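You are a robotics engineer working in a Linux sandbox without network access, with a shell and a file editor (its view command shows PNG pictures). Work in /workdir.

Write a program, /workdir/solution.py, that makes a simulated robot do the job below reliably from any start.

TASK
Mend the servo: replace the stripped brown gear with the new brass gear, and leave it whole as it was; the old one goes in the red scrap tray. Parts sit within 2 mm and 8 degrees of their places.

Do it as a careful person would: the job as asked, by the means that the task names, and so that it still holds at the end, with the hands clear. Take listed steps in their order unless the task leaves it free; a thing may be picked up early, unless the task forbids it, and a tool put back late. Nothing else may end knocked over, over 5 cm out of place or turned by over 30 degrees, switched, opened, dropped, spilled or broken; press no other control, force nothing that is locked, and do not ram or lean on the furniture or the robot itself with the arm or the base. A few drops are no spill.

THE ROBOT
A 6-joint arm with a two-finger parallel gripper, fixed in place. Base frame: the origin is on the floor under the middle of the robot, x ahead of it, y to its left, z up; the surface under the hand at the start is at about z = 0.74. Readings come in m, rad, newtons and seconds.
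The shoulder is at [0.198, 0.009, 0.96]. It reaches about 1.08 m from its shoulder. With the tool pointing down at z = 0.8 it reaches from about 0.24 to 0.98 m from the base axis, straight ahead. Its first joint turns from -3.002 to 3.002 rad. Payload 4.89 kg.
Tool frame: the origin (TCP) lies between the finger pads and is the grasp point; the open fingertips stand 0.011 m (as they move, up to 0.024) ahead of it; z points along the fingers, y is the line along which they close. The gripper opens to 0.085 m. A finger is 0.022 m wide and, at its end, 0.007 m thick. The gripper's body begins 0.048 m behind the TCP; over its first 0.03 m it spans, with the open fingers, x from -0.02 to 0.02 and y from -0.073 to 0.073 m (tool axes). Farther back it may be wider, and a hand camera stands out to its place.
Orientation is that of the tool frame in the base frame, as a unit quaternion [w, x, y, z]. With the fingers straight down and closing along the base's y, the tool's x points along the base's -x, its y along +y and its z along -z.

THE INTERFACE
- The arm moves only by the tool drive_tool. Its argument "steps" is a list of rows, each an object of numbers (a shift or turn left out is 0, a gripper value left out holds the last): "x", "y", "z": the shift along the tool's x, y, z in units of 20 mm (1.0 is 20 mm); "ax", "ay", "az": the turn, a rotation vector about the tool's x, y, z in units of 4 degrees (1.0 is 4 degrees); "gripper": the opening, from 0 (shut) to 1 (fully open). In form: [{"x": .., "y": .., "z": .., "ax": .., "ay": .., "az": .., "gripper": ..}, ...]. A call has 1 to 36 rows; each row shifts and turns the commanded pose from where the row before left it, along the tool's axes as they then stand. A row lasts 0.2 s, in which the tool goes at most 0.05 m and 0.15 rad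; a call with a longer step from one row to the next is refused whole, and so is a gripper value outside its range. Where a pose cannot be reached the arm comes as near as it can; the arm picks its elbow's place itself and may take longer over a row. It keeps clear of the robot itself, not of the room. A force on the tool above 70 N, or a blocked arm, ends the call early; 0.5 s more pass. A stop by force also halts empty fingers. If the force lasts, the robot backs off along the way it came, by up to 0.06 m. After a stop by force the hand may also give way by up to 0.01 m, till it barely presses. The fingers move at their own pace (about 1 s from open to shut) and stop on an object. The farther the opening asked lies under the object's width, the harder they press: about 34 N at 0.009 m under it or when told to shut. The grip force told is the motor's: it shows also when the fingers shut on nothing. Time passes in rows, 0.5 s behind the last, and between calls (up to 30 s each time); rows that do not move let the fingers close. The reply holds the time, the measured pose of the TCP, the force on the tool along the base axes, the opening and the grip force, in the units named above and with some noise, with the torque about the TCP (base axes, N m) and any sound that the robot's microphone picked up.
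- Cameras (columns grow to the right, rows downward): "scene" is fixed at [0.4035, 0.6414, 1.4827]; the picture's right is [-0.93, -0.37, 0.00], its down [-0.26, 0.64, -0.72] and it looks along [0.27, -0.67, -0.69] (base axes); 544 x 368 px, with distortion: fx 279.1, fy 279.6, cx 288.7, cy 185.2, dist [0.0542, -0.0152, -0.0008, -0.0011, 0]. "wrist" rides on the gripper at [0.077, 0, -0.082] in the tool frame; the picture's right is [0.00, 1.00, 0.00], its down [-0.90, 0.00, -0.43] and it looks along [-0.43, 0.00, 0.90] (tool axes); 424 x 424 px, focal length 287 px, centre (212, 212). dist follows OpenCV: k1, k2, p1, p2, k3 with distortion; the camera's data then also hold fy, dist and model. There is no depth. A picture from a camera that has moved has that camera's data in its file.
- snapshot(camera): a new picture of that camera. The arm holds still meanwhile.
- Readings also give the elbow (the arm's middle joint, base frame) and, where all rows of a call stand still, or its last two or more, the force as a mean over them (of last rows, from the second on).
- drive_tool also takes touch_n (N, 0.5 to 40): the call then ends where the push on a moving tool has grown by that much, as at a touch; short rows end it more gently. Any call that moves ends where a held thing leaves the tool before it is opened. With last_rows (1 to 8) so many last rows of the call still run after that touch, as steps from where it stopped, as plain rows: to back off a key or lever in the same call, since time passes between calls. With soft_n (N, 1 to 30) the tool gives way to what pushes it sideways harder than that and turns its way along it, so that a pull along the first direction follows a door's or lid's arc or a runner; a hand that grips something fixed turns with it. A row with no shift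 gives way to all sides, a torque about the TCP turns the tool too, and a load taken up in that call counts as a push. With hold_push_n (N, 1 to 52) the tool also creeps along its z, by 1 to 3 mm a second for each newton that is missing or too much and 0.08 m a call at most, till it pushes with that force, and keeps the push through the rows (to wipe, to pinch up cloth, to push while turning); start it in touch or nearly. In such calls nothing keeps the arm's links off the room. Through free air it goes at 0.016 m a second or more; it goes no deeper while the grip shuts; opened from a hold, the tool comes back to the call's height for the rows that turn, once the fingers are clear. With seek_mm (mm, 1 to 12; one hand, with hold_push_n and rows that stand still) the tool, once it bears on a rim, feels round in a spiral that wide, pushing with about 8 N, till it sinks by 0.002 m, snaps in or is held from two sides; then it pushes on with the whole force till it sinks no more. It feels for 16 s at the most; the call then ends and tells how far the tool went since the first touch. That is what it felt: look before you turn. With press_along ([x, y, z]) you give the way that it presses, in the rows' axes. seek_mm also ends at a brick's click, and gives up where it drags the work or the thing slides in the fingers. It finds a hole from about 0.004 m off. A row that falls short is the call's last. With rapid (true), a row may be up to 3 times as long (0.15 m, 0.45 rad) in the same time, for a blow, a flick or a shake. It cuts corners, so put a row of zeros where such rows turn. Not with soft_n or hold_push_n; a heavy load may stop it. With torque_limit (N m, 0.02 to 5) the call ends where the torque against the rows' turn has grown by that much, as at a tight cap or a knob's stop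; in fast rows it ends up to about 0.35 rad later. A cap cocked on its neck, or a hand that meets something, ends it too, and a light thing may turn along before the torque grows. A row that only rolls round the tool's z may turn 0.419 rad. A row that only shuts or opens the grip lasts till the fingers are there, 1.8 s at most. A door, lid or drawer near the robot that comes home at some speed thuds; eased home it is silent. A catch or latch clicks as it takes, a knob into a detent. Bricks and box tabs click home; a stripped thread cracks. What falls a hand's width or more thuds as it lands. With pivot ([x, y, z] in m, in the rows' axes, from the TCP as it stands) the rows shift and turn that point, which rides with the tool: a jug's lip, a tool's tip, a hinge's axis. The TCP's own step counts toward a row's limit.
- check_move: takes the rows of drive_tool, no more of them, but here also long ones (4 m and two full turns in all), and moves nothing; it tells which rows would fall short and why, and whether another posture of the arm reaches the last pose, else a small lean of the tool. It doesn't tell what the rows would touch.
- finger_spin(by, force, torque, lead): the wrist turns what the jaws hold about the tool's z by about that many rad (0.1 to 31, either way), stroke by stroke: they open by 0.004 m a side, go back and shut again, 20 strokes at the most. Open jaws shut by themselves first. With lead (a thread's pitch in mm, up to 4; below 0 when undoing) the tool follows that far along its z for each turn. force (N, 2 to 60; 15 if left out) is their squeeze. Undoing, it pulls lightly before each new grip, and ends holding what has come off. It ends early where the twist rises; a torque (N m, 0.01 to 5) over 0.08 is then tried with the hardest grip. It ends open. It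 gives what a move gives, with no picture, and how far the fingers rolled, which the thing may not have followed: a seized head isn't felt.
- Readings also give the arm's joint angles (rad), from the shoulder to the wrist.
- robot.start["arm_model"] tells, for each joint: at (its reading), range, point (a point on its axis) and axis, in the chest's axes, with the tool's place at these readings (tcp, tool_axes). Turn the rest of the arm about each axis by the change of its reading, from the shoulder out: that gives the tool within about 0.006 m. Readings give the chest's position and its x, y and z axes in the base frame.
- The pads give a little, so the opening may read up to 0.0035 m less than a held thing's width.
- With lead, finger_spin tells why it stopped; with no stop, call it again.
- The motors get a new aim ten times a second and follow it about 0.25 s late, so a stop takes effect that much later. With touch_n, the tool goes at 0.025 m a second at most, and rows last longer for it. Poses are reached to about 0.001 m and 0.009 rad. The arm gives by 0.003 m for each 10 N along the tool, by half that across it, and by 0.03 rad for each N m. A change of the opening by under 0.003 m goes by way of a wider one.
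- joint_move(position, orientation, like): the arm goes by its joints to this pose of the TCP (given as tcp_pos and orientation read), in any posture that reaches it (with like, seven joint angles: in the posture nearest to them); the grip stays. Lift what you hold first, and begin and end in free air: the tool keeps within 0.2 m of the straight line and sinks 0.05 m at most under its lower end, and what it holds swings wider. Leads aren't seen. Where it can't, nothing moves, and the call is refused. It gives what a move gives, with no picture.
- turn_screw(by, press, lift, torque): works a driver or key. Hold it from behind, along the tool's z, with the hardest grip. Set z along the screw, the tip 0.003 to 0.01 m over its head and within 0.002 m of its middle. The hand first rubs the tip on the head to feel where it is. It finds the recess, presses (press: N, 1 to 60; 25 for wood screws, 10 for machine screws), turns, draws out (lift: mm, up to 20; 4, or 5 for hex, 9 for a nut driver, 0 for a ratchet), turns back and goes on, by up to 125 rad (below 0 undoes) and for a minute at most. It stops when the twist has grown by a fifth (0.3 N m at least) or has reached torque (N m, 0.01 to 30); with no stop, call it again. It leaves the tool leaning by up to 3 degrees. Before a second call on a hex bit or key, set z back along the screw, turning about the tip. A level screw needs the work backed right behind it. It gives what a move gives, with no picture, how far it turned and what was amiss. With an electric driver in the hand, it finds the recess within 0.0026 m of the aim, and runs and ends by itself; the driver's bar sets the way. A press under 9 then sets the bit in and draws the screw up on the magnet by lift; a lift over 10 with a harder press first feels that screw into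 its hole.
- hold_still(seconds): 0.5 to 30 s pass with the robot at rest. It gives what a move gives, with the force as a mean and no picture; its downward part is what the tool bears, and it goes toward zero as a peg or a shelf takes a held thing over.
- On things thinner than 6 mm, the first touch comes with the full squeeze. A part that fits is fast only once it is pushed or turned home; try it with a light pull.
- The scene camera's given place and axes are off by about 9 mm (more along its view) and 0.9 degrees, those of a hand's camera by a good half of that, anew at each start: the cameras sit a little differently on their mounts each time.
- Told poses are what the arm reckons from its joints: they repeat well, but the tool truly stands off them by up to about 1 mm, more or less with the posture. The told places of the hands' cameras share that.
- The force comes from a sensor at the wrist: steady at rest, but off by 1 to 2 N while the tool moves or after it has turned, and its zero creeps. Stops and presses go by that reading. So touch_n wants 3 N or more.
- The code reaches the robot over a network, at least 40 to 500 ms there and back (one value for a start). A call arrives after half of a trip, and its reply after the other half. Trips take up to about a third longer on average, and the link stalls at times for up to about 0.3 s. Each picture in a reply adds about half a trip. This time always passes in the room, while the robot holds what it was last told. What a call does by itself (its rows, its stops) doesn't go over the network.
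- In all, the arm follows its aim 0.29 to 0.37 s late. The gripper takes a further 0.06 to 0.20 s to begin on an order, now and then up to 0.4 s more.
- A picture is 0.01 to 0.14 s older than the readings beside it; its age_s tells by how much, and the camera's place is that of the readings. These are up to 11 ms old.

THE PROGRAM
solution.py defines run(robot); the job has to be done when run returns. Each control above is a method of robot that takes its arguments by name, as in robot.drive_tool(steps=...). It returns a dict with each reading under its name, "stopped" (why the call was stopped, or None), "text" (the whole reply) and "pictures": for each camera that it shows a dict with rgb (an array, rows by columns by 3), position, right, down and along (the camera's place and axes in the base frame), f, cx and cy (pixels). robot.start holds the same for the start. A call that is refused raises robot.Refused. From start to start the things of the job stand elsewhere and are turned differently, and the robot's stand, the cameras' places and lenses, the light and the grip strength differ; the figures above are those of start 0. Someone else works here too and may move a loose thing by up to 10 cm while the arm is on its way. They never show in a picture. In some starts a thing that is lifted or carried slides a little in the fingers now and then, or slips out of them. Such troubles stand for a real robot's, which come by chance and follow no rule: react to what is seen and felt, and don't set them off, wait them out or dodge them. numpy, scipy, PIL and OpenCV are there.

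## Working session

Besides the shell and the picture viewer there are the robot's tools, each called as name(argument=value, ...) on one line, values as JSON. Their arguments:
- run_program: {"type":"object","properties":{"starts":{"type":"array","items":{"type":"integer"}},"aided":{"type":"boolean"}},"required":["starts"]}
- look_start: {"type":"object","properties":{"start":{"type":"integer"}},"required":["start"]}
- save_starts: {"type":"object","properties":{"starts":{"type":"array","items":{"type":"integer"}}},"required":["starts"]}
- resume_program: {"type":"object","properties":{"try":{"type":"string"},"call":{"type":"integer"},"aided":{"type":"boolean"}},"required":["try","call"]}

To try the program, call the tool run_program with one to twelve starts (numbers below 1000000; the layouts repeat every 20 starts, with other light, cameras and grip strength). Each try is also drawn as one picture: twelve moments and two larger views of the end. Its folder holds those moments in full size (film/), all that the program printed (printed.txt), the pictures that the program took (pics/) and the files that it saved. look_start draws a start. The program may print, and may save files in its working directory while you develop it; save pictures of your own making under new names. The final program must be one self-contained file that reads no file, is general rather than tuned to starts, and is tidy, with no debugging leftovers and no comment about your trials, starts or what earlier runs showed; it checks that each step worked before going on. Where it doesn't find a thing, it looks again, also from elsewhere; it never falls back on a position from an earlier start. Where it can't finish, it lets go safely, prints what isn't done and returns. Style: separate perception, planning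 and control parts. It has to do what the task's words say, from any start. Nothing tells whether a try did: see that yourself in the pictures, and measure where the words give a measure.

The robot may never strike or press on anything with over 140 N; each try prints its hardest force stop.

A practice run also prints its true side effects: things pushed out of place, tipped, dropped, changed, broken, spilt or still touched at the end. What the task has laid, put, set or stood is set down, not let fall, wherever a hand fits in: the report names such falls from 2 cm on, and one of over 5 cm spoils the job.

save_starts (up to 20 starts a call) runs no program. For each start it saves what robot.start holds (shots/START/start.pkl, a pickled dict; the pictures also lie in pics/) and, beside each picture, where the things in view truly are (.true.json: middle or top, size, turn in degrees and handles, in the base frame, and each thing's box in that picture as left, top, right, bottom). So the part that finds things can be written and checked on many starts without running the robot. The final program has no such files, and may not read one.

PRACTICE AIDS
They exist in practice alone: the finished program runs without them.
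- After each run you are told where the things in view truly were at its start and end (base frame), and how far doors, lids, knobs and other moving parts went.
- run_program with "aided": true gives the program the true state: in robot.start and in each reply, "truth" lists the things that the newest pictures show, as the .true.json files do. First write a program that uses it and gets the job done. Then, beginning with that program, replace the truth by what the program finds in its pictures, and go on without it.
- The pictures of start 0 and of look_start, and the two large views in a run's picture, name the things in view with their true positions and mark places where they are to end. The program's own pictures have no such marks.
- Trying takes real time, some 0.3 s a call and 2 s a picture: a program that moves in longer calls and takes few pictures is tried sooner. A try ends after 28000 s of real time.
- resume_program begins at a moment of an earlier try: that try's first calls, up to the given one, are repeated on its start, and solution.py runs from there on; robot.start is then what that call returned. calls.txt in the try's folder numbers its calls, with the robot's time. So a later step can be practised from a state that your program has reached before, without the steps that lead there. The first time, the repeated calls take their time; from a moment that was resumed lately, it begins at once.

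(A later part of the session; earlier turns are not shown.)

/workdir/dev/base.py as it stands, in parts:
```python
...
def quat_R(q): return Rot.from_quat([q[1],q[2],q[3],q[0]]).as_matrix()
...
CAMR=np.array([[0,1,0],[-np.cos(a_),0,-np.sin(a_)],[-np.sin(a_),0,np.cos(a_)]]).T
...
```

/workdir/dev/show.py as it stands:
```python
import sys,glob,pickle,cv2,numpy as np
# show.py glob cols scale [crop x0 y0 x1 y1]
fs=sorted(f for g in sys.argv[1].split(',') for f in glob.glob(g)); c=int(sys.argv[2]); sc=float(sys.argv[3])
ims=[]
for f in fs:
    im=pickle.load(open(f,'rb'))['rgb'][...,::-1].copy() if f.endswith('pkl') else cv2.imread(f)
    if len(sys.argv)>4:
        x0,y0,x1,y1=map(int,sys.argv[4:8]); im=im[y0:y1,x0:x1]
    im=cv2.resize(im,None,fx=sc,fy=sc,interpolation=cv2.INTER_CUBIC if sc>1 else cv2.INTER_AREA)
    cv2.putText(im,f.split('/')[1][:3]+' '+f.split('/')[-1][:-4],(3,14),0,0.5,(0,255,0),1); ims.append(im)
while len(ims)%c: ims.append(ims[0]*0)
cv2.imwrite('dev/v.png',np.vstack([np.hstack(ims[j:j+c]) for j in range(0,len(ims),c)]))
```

run_program(starts=[0,1,2,3,4,5], aided=true)

```text
start 0: the program ran to its end; ended at 238 s after 166 calls; force stops 0; side effects: none; picture: runs/008_start0/film.png
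truly, at the start (base frame, m): servo in its vice middle [0.589, -0.279, 0.779], turned -44.0 degrees; new brass gear middle [0.622, -0.472, 0.75], turned 102.0 degrees; black gear cover middle [0.589, -0.279, 0.808], turned -44.0 degrees; red servo wheel middle [0.578, -0.268, 0.829], turned -44.0 degrees; scrap tray top [0.631, -0.096, 0.744], turned -72.0 degrees
truly, at the end (base frame, m): servo in its vice middle [0.589, -0.279, 0.779], turned -44.0 degrees; grey output gear middle [0.578, -0.268, 0.819], turned -44.0 degrees; black gear cover middle [0.59, -0.28, 0.811], turned -44.0 degrees; red servo wheel middle [0.578, -0.268, 0.831], turned -44.0 degrees; stripped brown gear middle [0.631, -0.096, 0.75], turned -44.0 degrees; scrap tray top [0.63, -0.097, 0.744], turned -72.0 degrees; red scrap tray middle [0.63, -0.097, 0.755], turned -72.0 degrees; white servo tray middle [0.621, -0.512, 0.749], turned -92.0 degrees; servo leaflet middle [0.865, -0.295, 0.873], turned -88.0 degrees
145.9 SLIDE new brass gear [ 0.1 -0.5 -3. ] tilt 1
brass:0.808 gear:0.811 servo:0.831 output:0.819 second:0.803 bearing:0.816 brown:0.75 first:0.798

start 1: the program ran to its end; ended at 216 s after 166 calls; force stops 0; side effects: none; picture: runs/008_start1/film.png
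truly, at the start (base frame, m): servo in its vice middle [0.647, -0.359, 0.779], turned -122.0 degrees; new brass gear middle [0.587, -0.605, 0.75], turned -132.0 degrees; black gear cover middle [0.647, -0.359, 0.808], turned -122.0 degrees; red servo wheel middle [0.656, -0.346, 0.829], turned -122.0 degrees; scrap tray top [0.607, -0.182, 0.744], turned -76.0 degrees; white servo tray middle [0.607, -0.617, 0.749], turned -97.0 degrees
truly, at the end (base frame, m): servo in its vice middle [0.647, -0.359, 0.779], turned -122.0 degrees; grey output gear middle [0.656, -0.346, 0.819], turned -122.0 degrees; black gear cover middle [0.647, -0.359, 0.808], turned -122.0 degrees; red servo wheel middle [0.656, -0.346, 0.829], turned -96.0 degrees; stripped brown gear middle [0.608, -0.183, 0.75], turned -122.0 degrees; scrap tray top [0.607, -0.182, 0.744], turned -76.0 degrees; servo leaflet middle [0.853, -0.336, 0.873], turned -92.0 degrees; red scrap tray middle [0.607, -0.182, 0.755], turned -76.0 degrees; white servo tray middle [0.607, -0.617, 0.749], turned -97.0 degrees
34.5 SLIDE red servo wheel [ 1.  -1.4  8.8] tilt 0
52.6 SLIDE black gear cover [0.1 0.8 3.3] tilt 1
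brass:0.808 gear:0.808 servo:0.829 output:0.819 second:0.803 bearing:0.816 brown:0.75 first:0.798

start 2: the program ran to its end; ended at 228 s after 166 calls; force stops 0; side effects: none; picture: runs/008_start2/film.png
truly, at the start (base frame, m): servo in its vice middle [0.679, -0.308, 0.779], turned -61.0 degrees; new brass gear middle [0.583, -0.209, 0.746], turned -81.0 degrees; black gear cover middle [0.679, -0.308, 0.808], turned -61.0 degrees; red servo wheel middle [0.671, -0.294, 0.829], turned -61.0 degrees; scrap tray top [0.609, -0.042, 0.744], turned -77.0 degrees; teal junior t-shirt middle [0.616, 0.299, 0.778], its own corners (two of the hem, then the upper outer ends) [[0.609, 0.276, 0.773], [0.642, 0.297, 0.746], [0.557, 0.323, 0.745], [0.712, 0.36, 0.745]], the middle of its top edge [0.631, 0.369, 0.746], 17% lying open; white laundry tub middle [0.61, 0.31, 0.775], turned 0.0 degrees; red scrap tray middle [0.609, -0.042, 0.755], turned -77.0 degrees
truly, at the end (base frame, m): servo in its vice middle [0.679, -0.308, 0.779], turned -61.0 degrees; grey output gear middle [0.671, -0.294, 0.819], turned -61.0 degrees; black gear cover middle [0.679, -0.309, 0.811], turned -61.0 degrees; red servo wheel middle [0.671, -0.294, 0.831], turned -60.0 degrees; stripped brown gear middle [0.611, -0.042, 0.75], turned -61.0 degrees; scrap tray top [0.609, -0.042, 0.744], turned -77.0 degrees; servo leaflet middle [0.865, -0.26, 0.873], turned -90.0 degrees; white servo tray middle [0.612, -0.521, 0.749], turned -93.0 degrees; red scrap tray middle [0.609, -0.042, 0.755], turned -77.0 degrees
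139.8 SLIDE new brass gear [  2.8  -0.4 -11.1] tilt 27
142.9 MOVED new brass gear [ 0.678 -0.307  0.819] [ 0.679 -0.309  0.808] -95.0 0 tcp [0.6793, -0.3097, 0.8267]
225.4 SLIDE red servo wheel [ 1.1 -0.7 -1.7] tilt 4
brass:0.808 gear:0.811 servo:0.831 output:0.819 second:0.803 bearing:0.816 brown:0.75 first:0.798

start 3: the program ran to its end; ended at 223 s after 166 calls; force stops 0; side effects: none; picture: runs/008_start3/film.png
truly, at the start (base frame, m): servo in its vice middle [0.271, 0.493, 0.779], turned -44.0 degrees; new brass gear middle [0.316, 0.612, 0.746], turned -106.0 degrees; black gear cover middle [0.271, 0.493, 0.808], turned -44.0 degrees; red servo wheel middle [0.259, 0.505, 0.829], turned -44.0 degrees; white servo tray middle [0.54, 0.554, 0.749], turned 3.0 degrees; red scrap tray middle [0.122, 0.592, 0.755], turned 0.0 degrees
truly, at the end (base frame, m): servo in its vice middle [0.27, 0.493, 0.779], turned -44.0 degrees; grey output gear middle [0.259, 0.504, 0.819], turned -44.0 degrees; black gear cover middle [0.27, 0.493, 0.808], turned -44.0 degrees; red servo wheel middle [0.259, 0.504, 0.829], turned -44.0 degrees; red scrap tray middle [0.122, 0.592, 0.755], turned 0.0 degrees; servo leaflet middle [0.312, 0.804, 0.873], turned 4.0 degrees; white servo tray middle [0.54, 0.554, 0.749], turned 3.0 degrees
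brass:0.808 gear:0.808 servo:0.829 output:0.819 second:0.803 bearing:0.816 brown:0.75 first:0.798

start 4: the program ran to its end; ended at 255 s after 166 calls; force stops 0; side effects: none; picture: runs/008_start4/film.png
truly, at the start (base frame, m): servo in its vice middle [0.407, 0.586, 0.779], turned -19.0 degrees; new brass gear middle [0.637, 0.499, 0.75], turned 0.0 degrees; black gear cover middle [0.407, 0.586, 0.808], turned -19.0 degrees; red servo wheel middle [0.392, 0.591, 0.829], turned -19.0 degrees; scrap tray top [0.205, 0.572, 0.744], turned 13.0 degrees; red scrap tray middle [0.205, 0.572, 0.755], turned 13.0 degrees; teal junior t-shirt middle [-0.199, 0.566, 0.778], its own corners (two of the hem, then the upper outer ends) [[-0.176, 0.559, 0.773], [-0.197, 0.592, 0.746], [-0.223, 0.507, 0.745], [-0.259, 0.662, 0.745]], the middle of its top edge [-0.268, 0.581, 0.746], 17% lying open; white laundry tub middle [-0.21, 0.56, 0.775], turned 90.0 degrees
truly, at the end (base frame, m): servo in its vice middle [0.407, 0.586, 0.779], turned -19.0 degrees; grey output gear middle [0.392, 0.591, 0.819], turned -19.0 degrees; black gear cover middle [0.407, 0.586, 0.808], turned -19.0 degrees; red servo wheel middle [0.392, 0.591, 0.829], turned -34.0 degrees; stripped brown gear middle [0.204, 0.572, 0.75], turned -19.0 degrees; scrap tray top [0.205, 0.572, 0.744], turned 13.0 degrees; servo leaflet middle [0.427, 0.8, 0.873], turned 2.0 degrees; red scrap tray middle [0.205, 0.572, 0.755], turned 13.0 degrees; white servo tray middle [0.615, 0.565, 0.749], turned 0.0 degrees
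39.2 SLIDE red servo wheel [-0.1  0.  -1.6] tilt 0
89.4 SLIDE grey output gear [-0.2 -0.3  3.3] tilt 0
brass:0.808 gear:0.808 servo:0.829 output:0.819 second:0.803 bearing:0.816 brown:0.75 first:0.798

start 5: the program ran to its end; ended at 227 s after 166 calls; force stops 0; side effects: none; picture: runs/008_start5/film.png
truly, at the start (base frame, m): servo in its vice middle [0.578, -0.268, 0.779], turned -78.0 degrees; new brass gear middle [0.673, -0.438, 0.746], turned 174.0 degrees; black gear cover middle [0.578, -0.268, 0.808], turned -78.0 degrees; red servo wheel middle [0.575, -0.252, 0.829], turned -78.0 degrees; scrap tray top [0.712, -0.238, 0.744], turned 175.0 degrees
truly, at the end (base frame, m): servo in its vice middle [0.578, -0.268, 0.779], turned -78.0 degrees; new brass gear middle [0.584, -0.362, 0.747], turned -99.0 degrees; grey output gear middle [0.575, -0.252, 0.819], turned -78.0 degrees; black gear cover middle [0.578, -0.268, 0.808], turned -78.0 degrees; red servo wheel middle [0.575, -0.252, 0.829], turned -78.0 degrees; stripped brown gear middle [0.712, -0.238, 0.75], turned -78.0 degrees; scrap tray top [0.712, -0.238, 0.744], turned 175.0 degrees; red scrap tray middle [0.712, -0.238, 0.755], turned 175.0 degrees; servo leaflet middle [0.914, -0.332, 0.873], turned -89.0 degrees; white servo tray middle [0.679, -0.591, 0.749], turned -92.0 degrees
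115.8 MOVED new brass gear [ 0.673 -0.438  0.746] [ 0.719 -0.447  0.746] 172.0 0 tcp [0.672, -0.4393, 0.7946]
117.2 MOVED new brass gear [ 0.719 -0.447  0.746] [ 0.761 -0.455  0.746] 168.0 0 tcp [0.7491, -0.4541, 0.7946]
121.0 MOVED new brass gear [ 0.761 -0.455  0.746] [ 0.751 -0.457  0.746] 167.0 0 tcp [0.7497, -0.4544, 0.7677]
140.8 MOVED new brass gear [ 0.579 -0.274  0.823] [ 0.584 -0.362  0.747] -99.0 133 tcp [0.5779, -0.2701, 0.8439]
brass:0.747 gear:0.808 servo:0.829 output:0.819 second:0.803 bearing:0.816 brown:0.75 first:0.798
```

```bash
cd /workdir; for s in 1 4; do echo == $s; cut -c1-110 runs/008_start$s/log.txt | head -34; done; echo; grep -h -E "ins|HEARD" runs/008_start0/log.txt | cut -c1-120; python3 dev/show.py "runs/008_start[14]/p*[lrt]0_[ah][te]*.pkl" 6 1.5 100 160 324 384
```

```text
== 1
wheel0 shut p 655.9 -345.7 848.9 cz 848.5 F -2.0 9.8 4.3 Tz 0.01 gap 30.0 gf 38.5  
   rel 27.6 [-0.2  0.2 19.9] -122.0 0 [0.6559, -0.3457, 0.8489] 0.03
HEARD pop 29.5
   rel 29.5 [-0.1 -0.1 19.5] -122.0 0 [0.6561, -0.346, 0.8635] 0.03
   rel 30.6 [-0.2  0.2 19.3] -122.0 0 [0.6559, -0.3457, 0.8853] 0.03
   rel 32.6 [ 0.2  0.1 19.2] -122.0 0 [0.5348, -0.3121, 0.8852] 0.03
   rel 34.5 [ 0.8 -1.1 28.7] -96.0 0 [0.5345, -0.3123, 0.7737] 0.0
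   rel 35.7 [ 0.8 -1.1 28.7] -96.0 0 [0.5345, -0.3123, 0.7737] 0.0
put p 534.5 -312.3 773.7 cz 773.7 F 0.4 -0.2 0.4 Tz 0.02 gap 0.0 gf 28.5 stopped in row 3: TOUCH 
cover0 shut p 647.2 -359.2 824.5 cz 825.0 F 0.8 -0.3 -0.0 Tz 0.01 gap 34.0 gf 38.8  
   rel 47.2 [ 0.1 -0.3 16.5] -122.0 0 [0.6472, -0.3592, 0.8245] 0.034
HEARD pop 49.1
   rel 49.1 [ 0.3 -0.2 16.9] -122.0 0 [0.647, -0.3593, 0.8399] 0.034
   rel 50.4 [-0.1  0.1 16.3] -122.0 0 [0.647, -0.3589, 0.8843] 0.034
   rel 52.6 [ 0.2  0.5 19.8] -122.0 1 [0.4925, -0.3809, 0.8848] 0.034
REBASE [-0.0004 -0.0002 -0.001 ]
   rel 54.5 [ 0.4 -0.  20. ] -122.0 1 [0.4918, -0.3804, 0.778] 0.034
   rel 56.5 [ 0.3 -0.1 19.9] -122.0 1 [0.4919, -0.3803, 0.7749] 0.034
put p 491.9 -380.3 774.9 cz 774.9 F -0.2 0.1 0.1 Tz -0.01 gap 34.0 gf 39.0 stopped in row 7: TOUCH 
output0 shut p 655.6 -346.3 829.4 cz 830.0 F -0.4 0.3 0.0 Tz -0.01 gap 21.6 gf 38.9  
   rel 69.3 [0.4 0.2 9.4] -122.0 1 [0.6556, -0.3462, 0.8294] 0.0216
   rel 71.2 [ 0.7 -0.6  9.5] -122.0 1 [0.6561, -0.3469, 0.8445] 0.0216
   rel 72.5 [ 0.4 -0.3  9.5] -122.0 1 [0.6561, -0.3465, 0.8845] 0.0216
REBASE [-0.0001  0.     -0.0009]
   rel 75.1 [ 1.   0.2 10.1] -122.0 1 [0.4593, -0.3007, 0.8841] 0.0216
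   rel 77.0 [ 1.  -0.1  9.5] -122.0 1 [0.4596, -0.3009, 0.7715] 0.0216
   rel 79.6 [ 0.8 -0.3 10.1] -122.0 1 [0.4598, -0.3008, 0.7641] 0.0216
put p 459.8 -300.8 764.1 cz 764.1 F 0.8 -0.2 0.6 Tz -0.01 gap 21.6 gf 38.7 stopped in row 10: TOUCH 
brown0 shut p 646.9 -360.1 825.3 cz 825.5 F 0.1 0.2 0.8 Tz 0.0 gap 21.9 gf 38.5  
   rel 91.3 [ 0.1  0.  17.3] -122.0 1 [0.6469, -0.3601, 0.8253] 0.0219
   rel 93.2 [ 0.3  0.1 17.6] -122.0 1 [0.6467, -0.3602, 0.8406] 0.0219
   rel 94.5 [ 0.1 -0.1 17.9] -122.0 1 [0.647, -0.3601, 0.8849] 0.0219
   rel 96.9 [-0.5  0.2 16.7] -122.0 1 [0.6071, -0.1825, 0.8847] 0.0219
   rel 98.8 [-0.2  0.6 16.9] -122.0 1 [0.6076, -0.1825, 0.7759] 0.0219
== 4
wheel0 shut p 391.0 591.5 848.7 cz 848.5 F 0.2 0.1 -0.5 Tz -0.03 gap 30.0 gf 31.6  
   rel 36.1 [-1.1 -0.1 19.7] -19.0 0 [0.391, 0.5915, 0.8487] 0.03
HEARD pop 37.9
   rel 37.9 [-1.  -0.1 19.5] -19.0 0 [0.3911, 0.5914, 0.8635] 0.03
   rel 39.2 [-1.2 -0.1 18.1] -34.0 0 [0.3909, 0.5915, 0.8851] 0.0288
   rel 41.5 [-0.4  0.4 18.1] -34.0 0 [0.3675, 0.4727, 0.8851] 0.0288
   rel 43.6 [-1.  -0.3 18.7] -34.0 0 [0.3672, 0.4726, 0.7727] 0.0288
   rel 47.0 [-1.  -0.3 18.9] -34.0 0 [0.3672, 0.4726, 0.7639] 0.0288
put p 367.2 472.6 763.9 cz 763.9 F -0.1 0.7 0.1 Tz -0.01 gap 28.8 gf 31.6 stopped in row 13: TOUCH 
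cover0 shut p 405.9 586.1 825.2 cz 825.0 F -0.1 -0.3 0.3 Tz -0.01 gap 34.0 gf 31.7  
   rel 60.5 [-1.1  0.3 17.2] -19.0 0 [0.4059, 0.5861, 0.8252] 0.034
HEARD pop 62.4
   rel 62.4 [-0.9  0.  17.1] -19.0 0 [0.4061, 0.5863, 0.8401] 0.034
   rel 64.1 [-0.8  0.2 16.6] -19.0 0 [0.4062, 0.5861, 0.8846] 0.034
   rel 66.5 [-1.1  0.4 17.6] -19.0 0 [0.4428, 0.447, 0.8846] 0.034
   rel 68.6 [-0.8 -0.1 17.5] -19.0 0 [0.4423, 0.4463, 0.7785] 0.034
   rel 71.6 [-1.  -0.3 17.1] -19.0 0 [0.4422, 0.4466, 0.7711] 0.034
put p 442.2 446.6 771.1 cz 771.1 F -0.8 -0.9 -0.9 Tz 0.02 gap 34.0 gf 32.0 stopped in row 11: TOUCH 
output0 shut p 392.0 590.8 830.9 cz 830.0 F -1.1 -0.6 -0.4 Tz -0.01 gap 21.5 gf 31.4  
   rel 87.5 [ 0.1  0.2 10.9] -19.0 0 [0.392, 0.5908, 0.8309] 0.0215
   rel 89.4 [-0.1 -0.1 14.2] -19.0 0 [0.3919, 0.5911, 0.8452] 0.0215
   rel 90.8 [-0.1  0.3 14. ] -19.0 0 [0.3918, 0.5907, 0.885] 0.0215
   rel 93.5 [ 0.4 -0.  14.2] -19.0 0 [0.2884, 0.4569, 0.8852] 0.0215
   rel 95.6 [-0.3 -0.4 14.3] -19.0 0 [0.2889, 0.4575, 0.7713] 0.0215
   rel 98.1 [-0.1 -0.5 14.4] -19.0 0 [0.2891, 0.4575, 0.7664] 0.0215
put p 289.1 457.5 766.4 cz 766.4 F -0.5 0.0 1.1 Tz -0.01 gap 21.5 gf 31.5 stopped in row 9: TOUCH 
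brown0 shut p 408.5 584.8 825.9 cz 825.5 F 0.5 1.6 0.4 Tz 0.0 gap 22.0 gf 32.3  
   rel 111.9 [ 0.5  0.  17.9] -19.0 0 [0.4085, 0.5848, 0.8259] 0.022
   rel 114.0 [ 0.6 -0.1 18.1] -19.0 0 [0.4086, 0.5849, 0.8411] 0.022
   rel 115.4 [ 0.5 -0.1 17.8] -19.0 0 [0.4085, 0.5849, 0.8848] 0.022
   rel 118.5 [ 0.9  0.  17.7] -19.0 0 [0.2048, 0.5717, 0.8847] 0.022
   rel 120.5 [ 0.3  0.2 18.1] -19.0 0 [0.2042, 0.5717, 0.7761] 0.022
   rel 123.5 [ 0.7 -0.1 18. ] -19.0 0 [0.2047, 0.5719, 0.768] 0.022
put p 204.7 571.9 768.0 cz 768.0 F 0.3 0.1 -0.8 Tz -0.01 gap 22.0 gf 31.6 stopped in row 11: TOUCH 

HEARD pop 36.5
HEARD pop 59.5
ins0 p 588.9 -279.7 846.5 cz 846.7 F -0.2 -0.3 -0.6 Tz -0.02 gap 22.1 gf 34.4  
ins p 590.3 -280.1 824.1 cz 821.7 F 4.0 -3.6 6.2 Tz 0.0 gap 22.1 gf 33.5  
ins0 p 577.1 -267.7 852.3 cz 852.3 F 0.3 0.5 -1.0 Tz 0.03 gap 21.6 gf 33.3  
ins p 577.7 -267.9 832.0 cz 827.3 F -1.2 1.4 9.8 Tz 0.03 gap 21.6 gf 34.0  
ins0 p 589.5 -279.3 844.5 cz 845.0 F 0.1 -0.2 -0.7 Tz 0.01 gap 34.0 gf 34.1  
ins p 589.9 -279.6 828.5 cz 820.0 F -2.8 2.1 19.8 Tz -0.01 gap 34.0 gf 33.1  
ins0 p 577.4 -267.9 867.8 cz 867.8 F -0.8 -0.2 0.5 Tz 0.04 gap 29.9 gf 33.7  
ins p 578.1 -268.5 850.2 cz 843.8 F -2.5 1.8 16.1 Tz 0.02 gap 29.9 gf 34.1  
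```

View /workdir/dev/v.png

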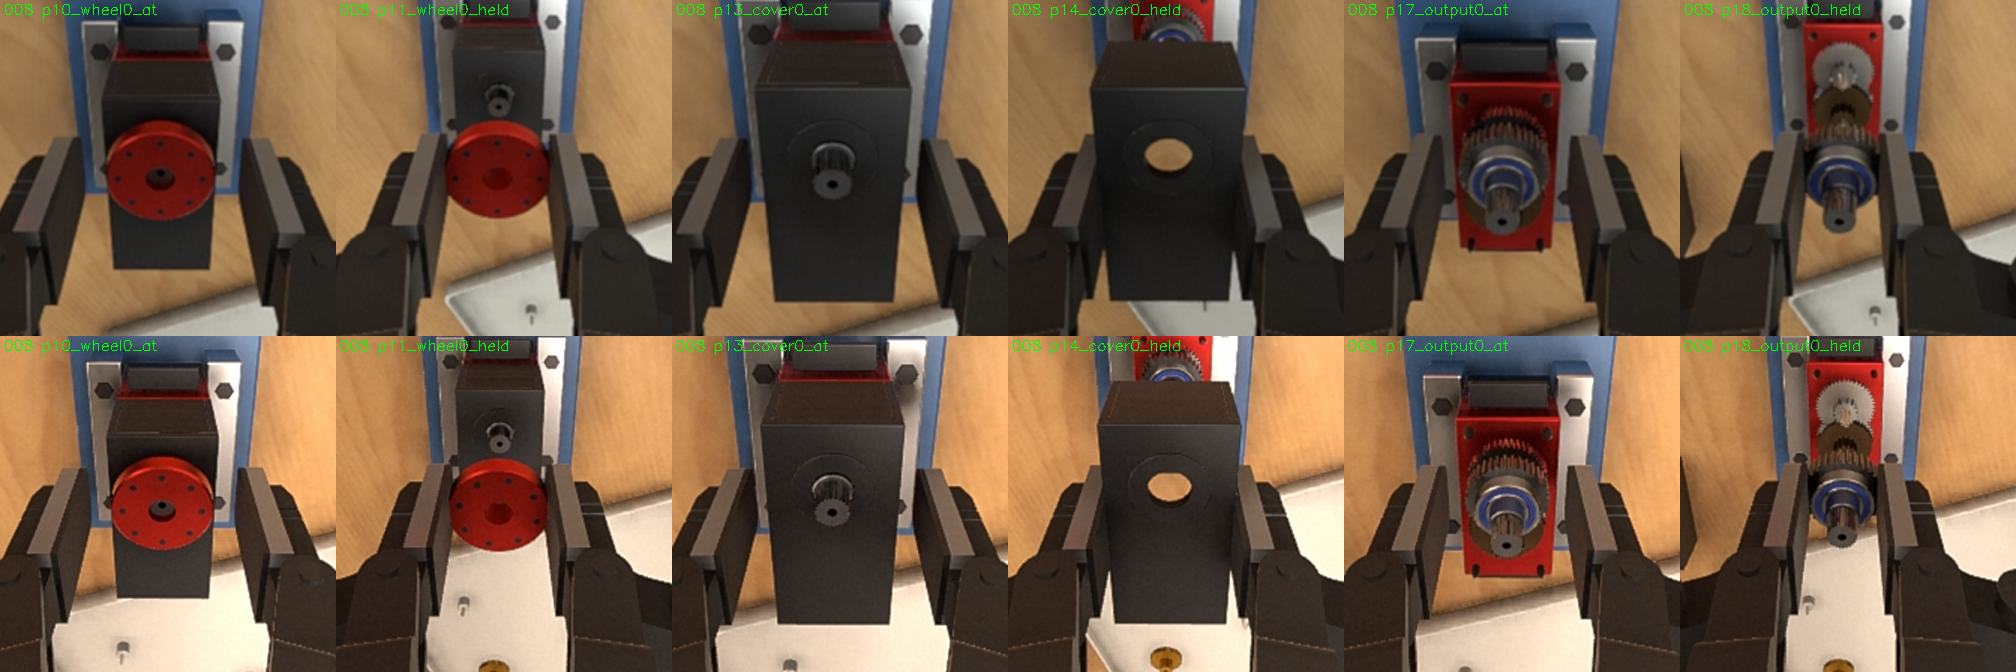

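```bash
cd /workdir; cat > dev/t1.py <<'E'
import sys,glob,pickle; sys.path.insert(0,'dev')
from base import *
np.set_printoptions(precision=5,suppress=True)
for s in range(6):
    P=[pickle.load(open(f,'rb')) for f in sorted(glob.glob(f'runs/008_start{s}/p*.pkl'))]
    t=np.array([quat_R(p['q']).T@(p['position']-p['tcp']) for p in P])
    r=np.array([Rot.from_matrix(CAMR.T@quat_R(p['q']).T@np.array([p['right'],p['down'],p['along']]).T).as_rotvec() for p in P])
    print(s,np.median(t,0),t.std(0),r.mean(0),r.std(0),P[0]['f'],P[0]['cx'],P[0].get('dist'))
print(P[0].keys())
E
python3 dev/t1.py; python3 dev/show.py "runs/008_start[15]/p0[0-8]*.pkl" 6 0.8
```

```text
0 [ 0.07707  0.00002 -0.08134] [0.0002  0.00024 0.00018] [-0.00194 -0.00059  0.00041] [0.00107 0.00099 0.00047] 286.8 212.0 None
1 [ 0.07704  0.00014 -0.08134] [0.00021 0.00018 0.00018] [-0.0019  -0.00005 -0.00108] [0.00076 0.001   0.00087] 286.8 212.0 None
2 [ 0.07707  0.00017 -0.08141] [0.00019 0.00018 0.00016] [-0.00051  0.00114  0.00031] [0.00072 0.00089 0.00074] 286.8 212.0 None
3 [ 0.07702  0.      -0.08146] [0.00018 0.00021 0.00022] [-0.00221 -0.00006 -0.00044] [0.00099 0.00109 0.00106] 286.8 212.0 None
4 [ 0.07693  0.0002  -0.08137] [0.00027 0.00019 0.00025] [-0.00091  0.00104 -0.00097] [0.00076 0.00099 0.00058] 286.8 212.0 None
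5 [ 0.07686  0.00018 -0.0813 ] [0.00019 0.00023 0.00024] [-0.00235  0.00103  0.00007] [0.00086 0.00078 0.00084] 286.8 212.0 None
dict_keys(['position', 'right', 'down', 'along', 'f', 'cx', 'cy', 'age_s', 'rgb', 'tcp', 'q', 'tag', 'truth', 'gap'])
```

View /workdir/dev/v.png

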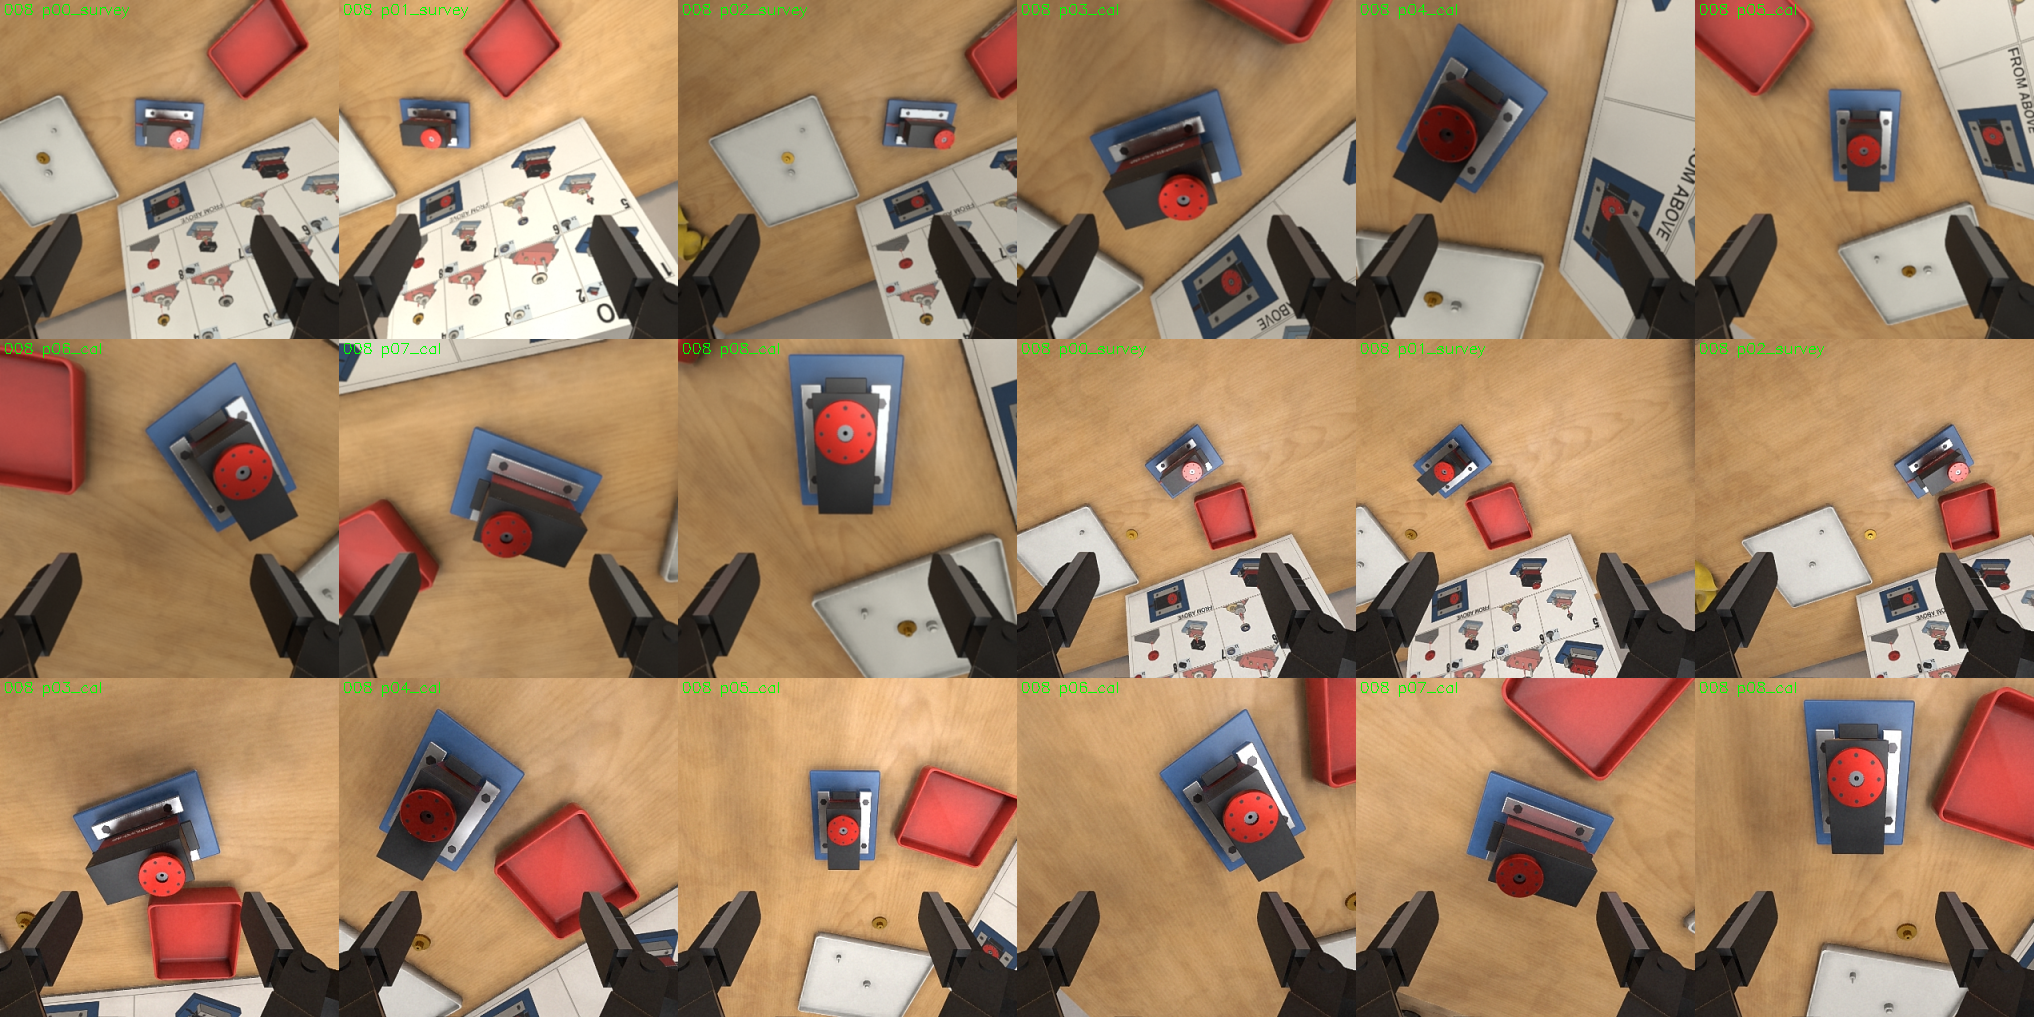

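```bash
cd /workdir; cat > dev/vis.py <<'E'
import numpy as np, cv2, glob, pickle
from scipy.spatial.transform import Rotation as Rot
from scipy.optimize import least_squares
from scipy import ndimage as ndi
np.set_printoptions(precision=3,suppress=True,linewidth=160)
CAMP=np.array([0.077,0,-0.0815]); a_=np.radians(25.5)
CAMR=np.array([[0,1,0],[-np.cos(a_),0,-np.sin(a_)],[-np.sin(a_),0,np.cos(a_)]]).T
def load(g): return [pickle.load(open(f,'rb')) for f in sorted(glob.glob(g))]
def truth(p,n): 
    r=[t for t in p['truth'] if n in t['name']]; return r[0] if r else None
def rz(a): return Rot.from_rotvec([0,0,a]).as_matrix()
class View:
    def __init__(s,pic,m=np.zeros(6)):
        s.pic=pic; s.rgb=pic['rgb']; R=np.array([pic['right'],pic['down'],pic['along']]).T
        s.p=pic['position']+R@m[:3]; s.R=R@Rot.from_rotvec(m[3:6]).as_matrix(); s.f=pic['f']*(1+(m[6] if len(m)>6 else 0)); s.c=np.array([pic['cx'],pic['cy']])-0.5
        s.Rt=R@CAMR.T; s.pt=pic['position']-s.Rt@CAMP
    def proj(s,X):
        q=(np.asarray(X)-s.p)@s.R; return q[...,:2]/q[...,2:]*s.f+s.c
    def back(s,uv,z):
        d=np.concatenate([(np.asarray(uv,float)-s.c)/s.f,np.ones(np.shape(uv)[:-1]+(1,))],-1)@s.R.T
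        return s.p+d*((z-s.p[2])/d[...,2])[...,None]
    def rect(s,c,yaw,hx,hy,res):
        a=np.arange(-round(hx/res),round(hx/res)+1)*res; b=np.arange(-round(hy/res),round(hy/res)+1)*res
        X=np.stack([*np.meshgrid(a,b),np.zeros((len(b),len(a)))],-1)@rz(yaw).T+c
        uv=s.proj(X).astype(np.float32)
        return cv2.remap(s.rgb.astype(np.float32),uv[...,0],uv[...,1],cv2.INTER_CUBIC),X
def holes(v,c,reach=0.014,r=0.0115):
    res=0.0002; im,X=v.rect(c,0,reach+0.014,reach+0.014,res)
    g=np.log(im[...,0].clip(0)+8); d=cv2.GaussianBlur(g,(0,0),7)-cv2.GaussianBlur(g,(0,0),3)
    g3=cv2.GaussianBlur(g,(0,0),2); bh=cv2.morphologyEx(g3,cv2.MORPH_BLACKHAT,cv2.getStructuringElement(cv2.MORPH_ELLIPSE,(17,17)))
    ring=np.zeros((21,21),np.uint8); cv2.circle(ring,(10,10),10,1)
    dot=cv2.GaussianBlur((cv2.erode(g3,ring)-g3).clip(0,0.3),(0,0),2)
    best=(0,)
    n=int(reach/res); m=im.shape[0]//2
    for ph in np.radians(np.arange(0,45,3)):
        o=np.round(r/res*np.array([np.cos(ph+np.arange(8)*np.pi/4),np.sin(ph+np.arange(8)*np.pi/4)]).T).astype(int)
        S=sum(np.sqrt(dot[m-n+j:m+n+j,m-n+i:m+n+i]) for i,j in o); k=np.unravel_index(S.argmax(),S.shape)
        if S.max()>best[0]: best=(S.max(),ph,o+[m-n+k[1],m-n+k[0]])
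    out=[]
    for i,j in best[2]:
        p=np.array([i,j],float)
        for it in range(6):
            i,j=np.round(p).astype(int); yy,xx=np.mgrid[j-9:j+10,i-9:i+10]; G=g3[j-9:j+10,i-9:i+10]; rr=np.hypot(xx-p[0],yy-p[1])
            w=(np.median(G[(rr>7)&(rr<9.5)])-G); w=(w-0.3*w[rr<6].max()).clip(0)*(rr<8); p=np.array([(w*xx).sum(),(w*yy).sum()])/w.sum()
        out.append(v.proj(c+np.array([*(p-m)*res,0])))
    return np.array(out),best[1],best[0]
def ring8(c,ph,r): a=ph+np.arange(8)*np.pi/4; return c+r*np.stack([np.cos(a),np.sin(a),0*a],1)
def calib(P,verbose=False,free_f=False):
    w=truth(P[0],'wheel'); c=np.array([*w['centre'][:2],0.834]); y=np.radians(w['yaw']); obs=[]
    for p in P:
        uv,ph,sc=holes(View(p),c); k=int(np.round((y-ph)/(np.pi/4))); obs.append(np.roll(uv,-k,0))
    def res(x):
        return np.concatenate([(View(p,x[:7]).proj(ring8(c+[x[7],x[8],0],y+x[9],x[10]))-o).ravel() for p,o in zip(P,obs)]+[x[:3]/0.05,x[3:6]/0.1,[x[6]*(1 if free_f else 1e5)]])
    r=least_squares(res,np.r_[np.zeros(10),0.0115],x_scale=0.001,loss='soft_l1',f_scale=0.5)
    if verbose: print('t',r.x[:3]*1000,'r',np.degrees(r.x[3:6]),'f',r.x[6].round(4),'c',r.x[7:9]*1000,'yaw',np.degrees(r.x[9]).round(2),'r',(r.x[10]*1000).round(3),'rms',np.sqrt((r.fun[:-7].reshape(len(P),-1)**2).mean(1)))
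    return r.x[:6],c+[r.x[7],r.x[8],0],y+r.x[9]
if __name__=='__main__':
    for s in range(6):
        P=load(f'runs/008_start{s}/p*cal.pkl'); calib(P,True); calib(P+load(f'runs/008_start{s}/p*wheel0_[ha][ot]*.pkl'),True,True)
E
python3 dev/vis.py
```

```text
t [ -3.991  -1.039 -10.316] r [-0.129  0.139  0.226] f -0.0 c [-0.19  -0.283] yaw -0.35 r 11.507 rms [0.115 0.128 0.116 0.219 0.157 0.202]
t [-3.8   -1.175 -9.411] r [-0.175  0.073  0.174] f -0.0065 c [-0.2   -0.283] yaw -0.3 r 11.508 rms [0.137 0.144 0.152 0.256 0.105 0.199 0.08  0.198]
t [1.169 0.335 2.64 ] r [-0.083  0.198 -0.298] f -0.0 c [0.036 0.241] yaw -0.1 r 11.513 rms [0.187 0.265 0.113 0.242 0.146 0.232]
t [1.161 0.113 5.214] r [-0.166  0.212 -0.322] f -0.0217 c [0.038 0.255] yaw -0.08 r 11.529 rms [0.144 0.271 0.1   0.186 0.105 0.196 0.218 0.075]
t [ 0.404 -4.999  0.262] r [-0.257  0.105 -0.207] f -0.0 c [-0.256  0.14 ] yaw 0.03 r 11.493 rms [0.087 0.201 0.073 0.127 0.108 0.225]
t [ 0.286 -4.847 -0.831] r [-0.21   0.153 -0.194] f 0.0079 c [-0.256  0.131] yaw 0.04 r 11.494 rms [0.116 0.211 0.08  0.202 0.092 0.228 0.232 0.278]
t [-0.691 -2.346  6.951] r [-0.075  0.072 -0.064] f -0.0 c [-0.338 -0.2  ] yaw -0.07 r 11.521 rms [0.219 0.168 0.106 0.136 0.259 0.07 ]
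t [-0.864 -2.476  8.164] r [-0.117  0.13   0.04 ] f -0.0102 c [-0.33  -0.177] yaw -0.15 r 11.522 rms [0.073 0.313 0.109 0.243 0.268 0.115 0.296 0.248]
t [ 1.978  0.313 -4.434] r [-0.319 -0.197  0.046] f -0.0 c [-0.043  0.326] yaw -0.21 r 11.519 rms [0.118 0.193 0.059 0.116 0.078 0.264]
t [ 1.963  0.046 -2.18 ] r [-0.414 -0.195  0.05 ] f -0.017 c [-0.053  0.332] yaw -0.2 r 11.523 rms [0.153 0.176 0.086 0.123 0.096 0.24  0.097 0.162]
t [ 4.493 -1.318 -4.585] r [-0.398 -0.1   -0.124] f -0.0 c [-0.409 -0.632] yaw -0.36 r 11.509 rms [0.104 0.14  0.055 0.072 0.082 0.151]
t [ 4.556 -1.427 -3.547] r [-0.44  -0.127 -0.129] f -0.0081 c [-0.404 -0.624] yaw -0.37 r 11.517 rms [0.122 0.132 0.088 0.068 0.101 0.132 0.209 0.092]
```

```bash
cd /workdir; cat > dev/t2.py <<'E'
import sys; sys.path.insert(0,'dev')
from vis import *
s=3
m,c,y=calib(load(f'runs/008_start{s}/p*cal.pkl')); c[2]=0.74
def circ(x,r,z): a=np.linspace(0,2*np.pi,40); return np.stack([x+r*np.cos(a),r*np.sin(a),z+0*a],1)
def rect(x,l,w,z): 
    k=np.array([[x-l/2,-w/2,z],[x+l/2,-w/2,z],[x+l/2,w/2,z],[x-l/2,w/2,z],[x-l/2,-w/2,z]]); return np.concatenate([np.linspace(k[i],k[i+1],20) for i in range(4)])
X0=16.15
base=[rect(X0,120,84,10),rect(X0,120,84,0)]
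M={'wheel0_hover':base+[circ(0,15,94),circ(0,15,89),circ(0,4.2,94),rect(X0,68,34,81),rect(X0,68,34,54)],
'cover0_at':[circ(0,4,91),circ(0,6,82),circ(0,11,82),rect(X0,68,34,81),rect(X0,68,34,54)],
'output0_at':[circ(0,4,91),circ(0,1.3,91),circ(0,9,78),circ(0,7.7,78),circ(0,6.3,78),circ(0,11.2,73),rect(X0,68,34,54)],
'brown0_at':[circ(16.8,11.3,66.5),circ(16.8,4.8,74),circ(16.8,1.5,74),circ(0,11.3,61.5),rect(X0,68,34,54)],
'brass_done':base+[circ(16.8,11.3,66.5),circ(16.8,4.8,74),circ(16.8,1.5,74),rect(X0,68,34,54)],
'03_cal':base+[circ(0,15,94),rect(X0,68,34,81),rect(X0,68,34,54)]}
out=[]
for k,L in M.items():
    v=View(load(f'runs/008_start{s}/p*{k}.pkl')[0],m); uv=v.proj(np.concatenate(L)/1000@rz(y).T+c)
    cc=(uv.min(0)+uv.max(0))/2; h=(uv.max(0)-uv.min(0)).max()/2+5; sc=330/h
    A=np.array([[sc,0,330-sc*cc[0]],[0,sc,330-sc*cc[1]]]); im=cv2.warpAffine(((v.rgb/255.)**0.7*255).astype(np.uint8)[...,::-1],A,(660,660),flags=cv2.INTER_CUBIC)
    for p in uv*sc+A[:,2]: cv2.circle(im,tuple(np.round(p*16).astype(int)),16,(0,255,0),-1,cv2.LINE_AA,4)
    out.append(im)
cv2.imwrite('dev/v.png',np.vstack([np.hstack(out[:3]),np.hstack(out[3:])]))
E
python3 dev/t2.py
```

```text
(no output)
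```

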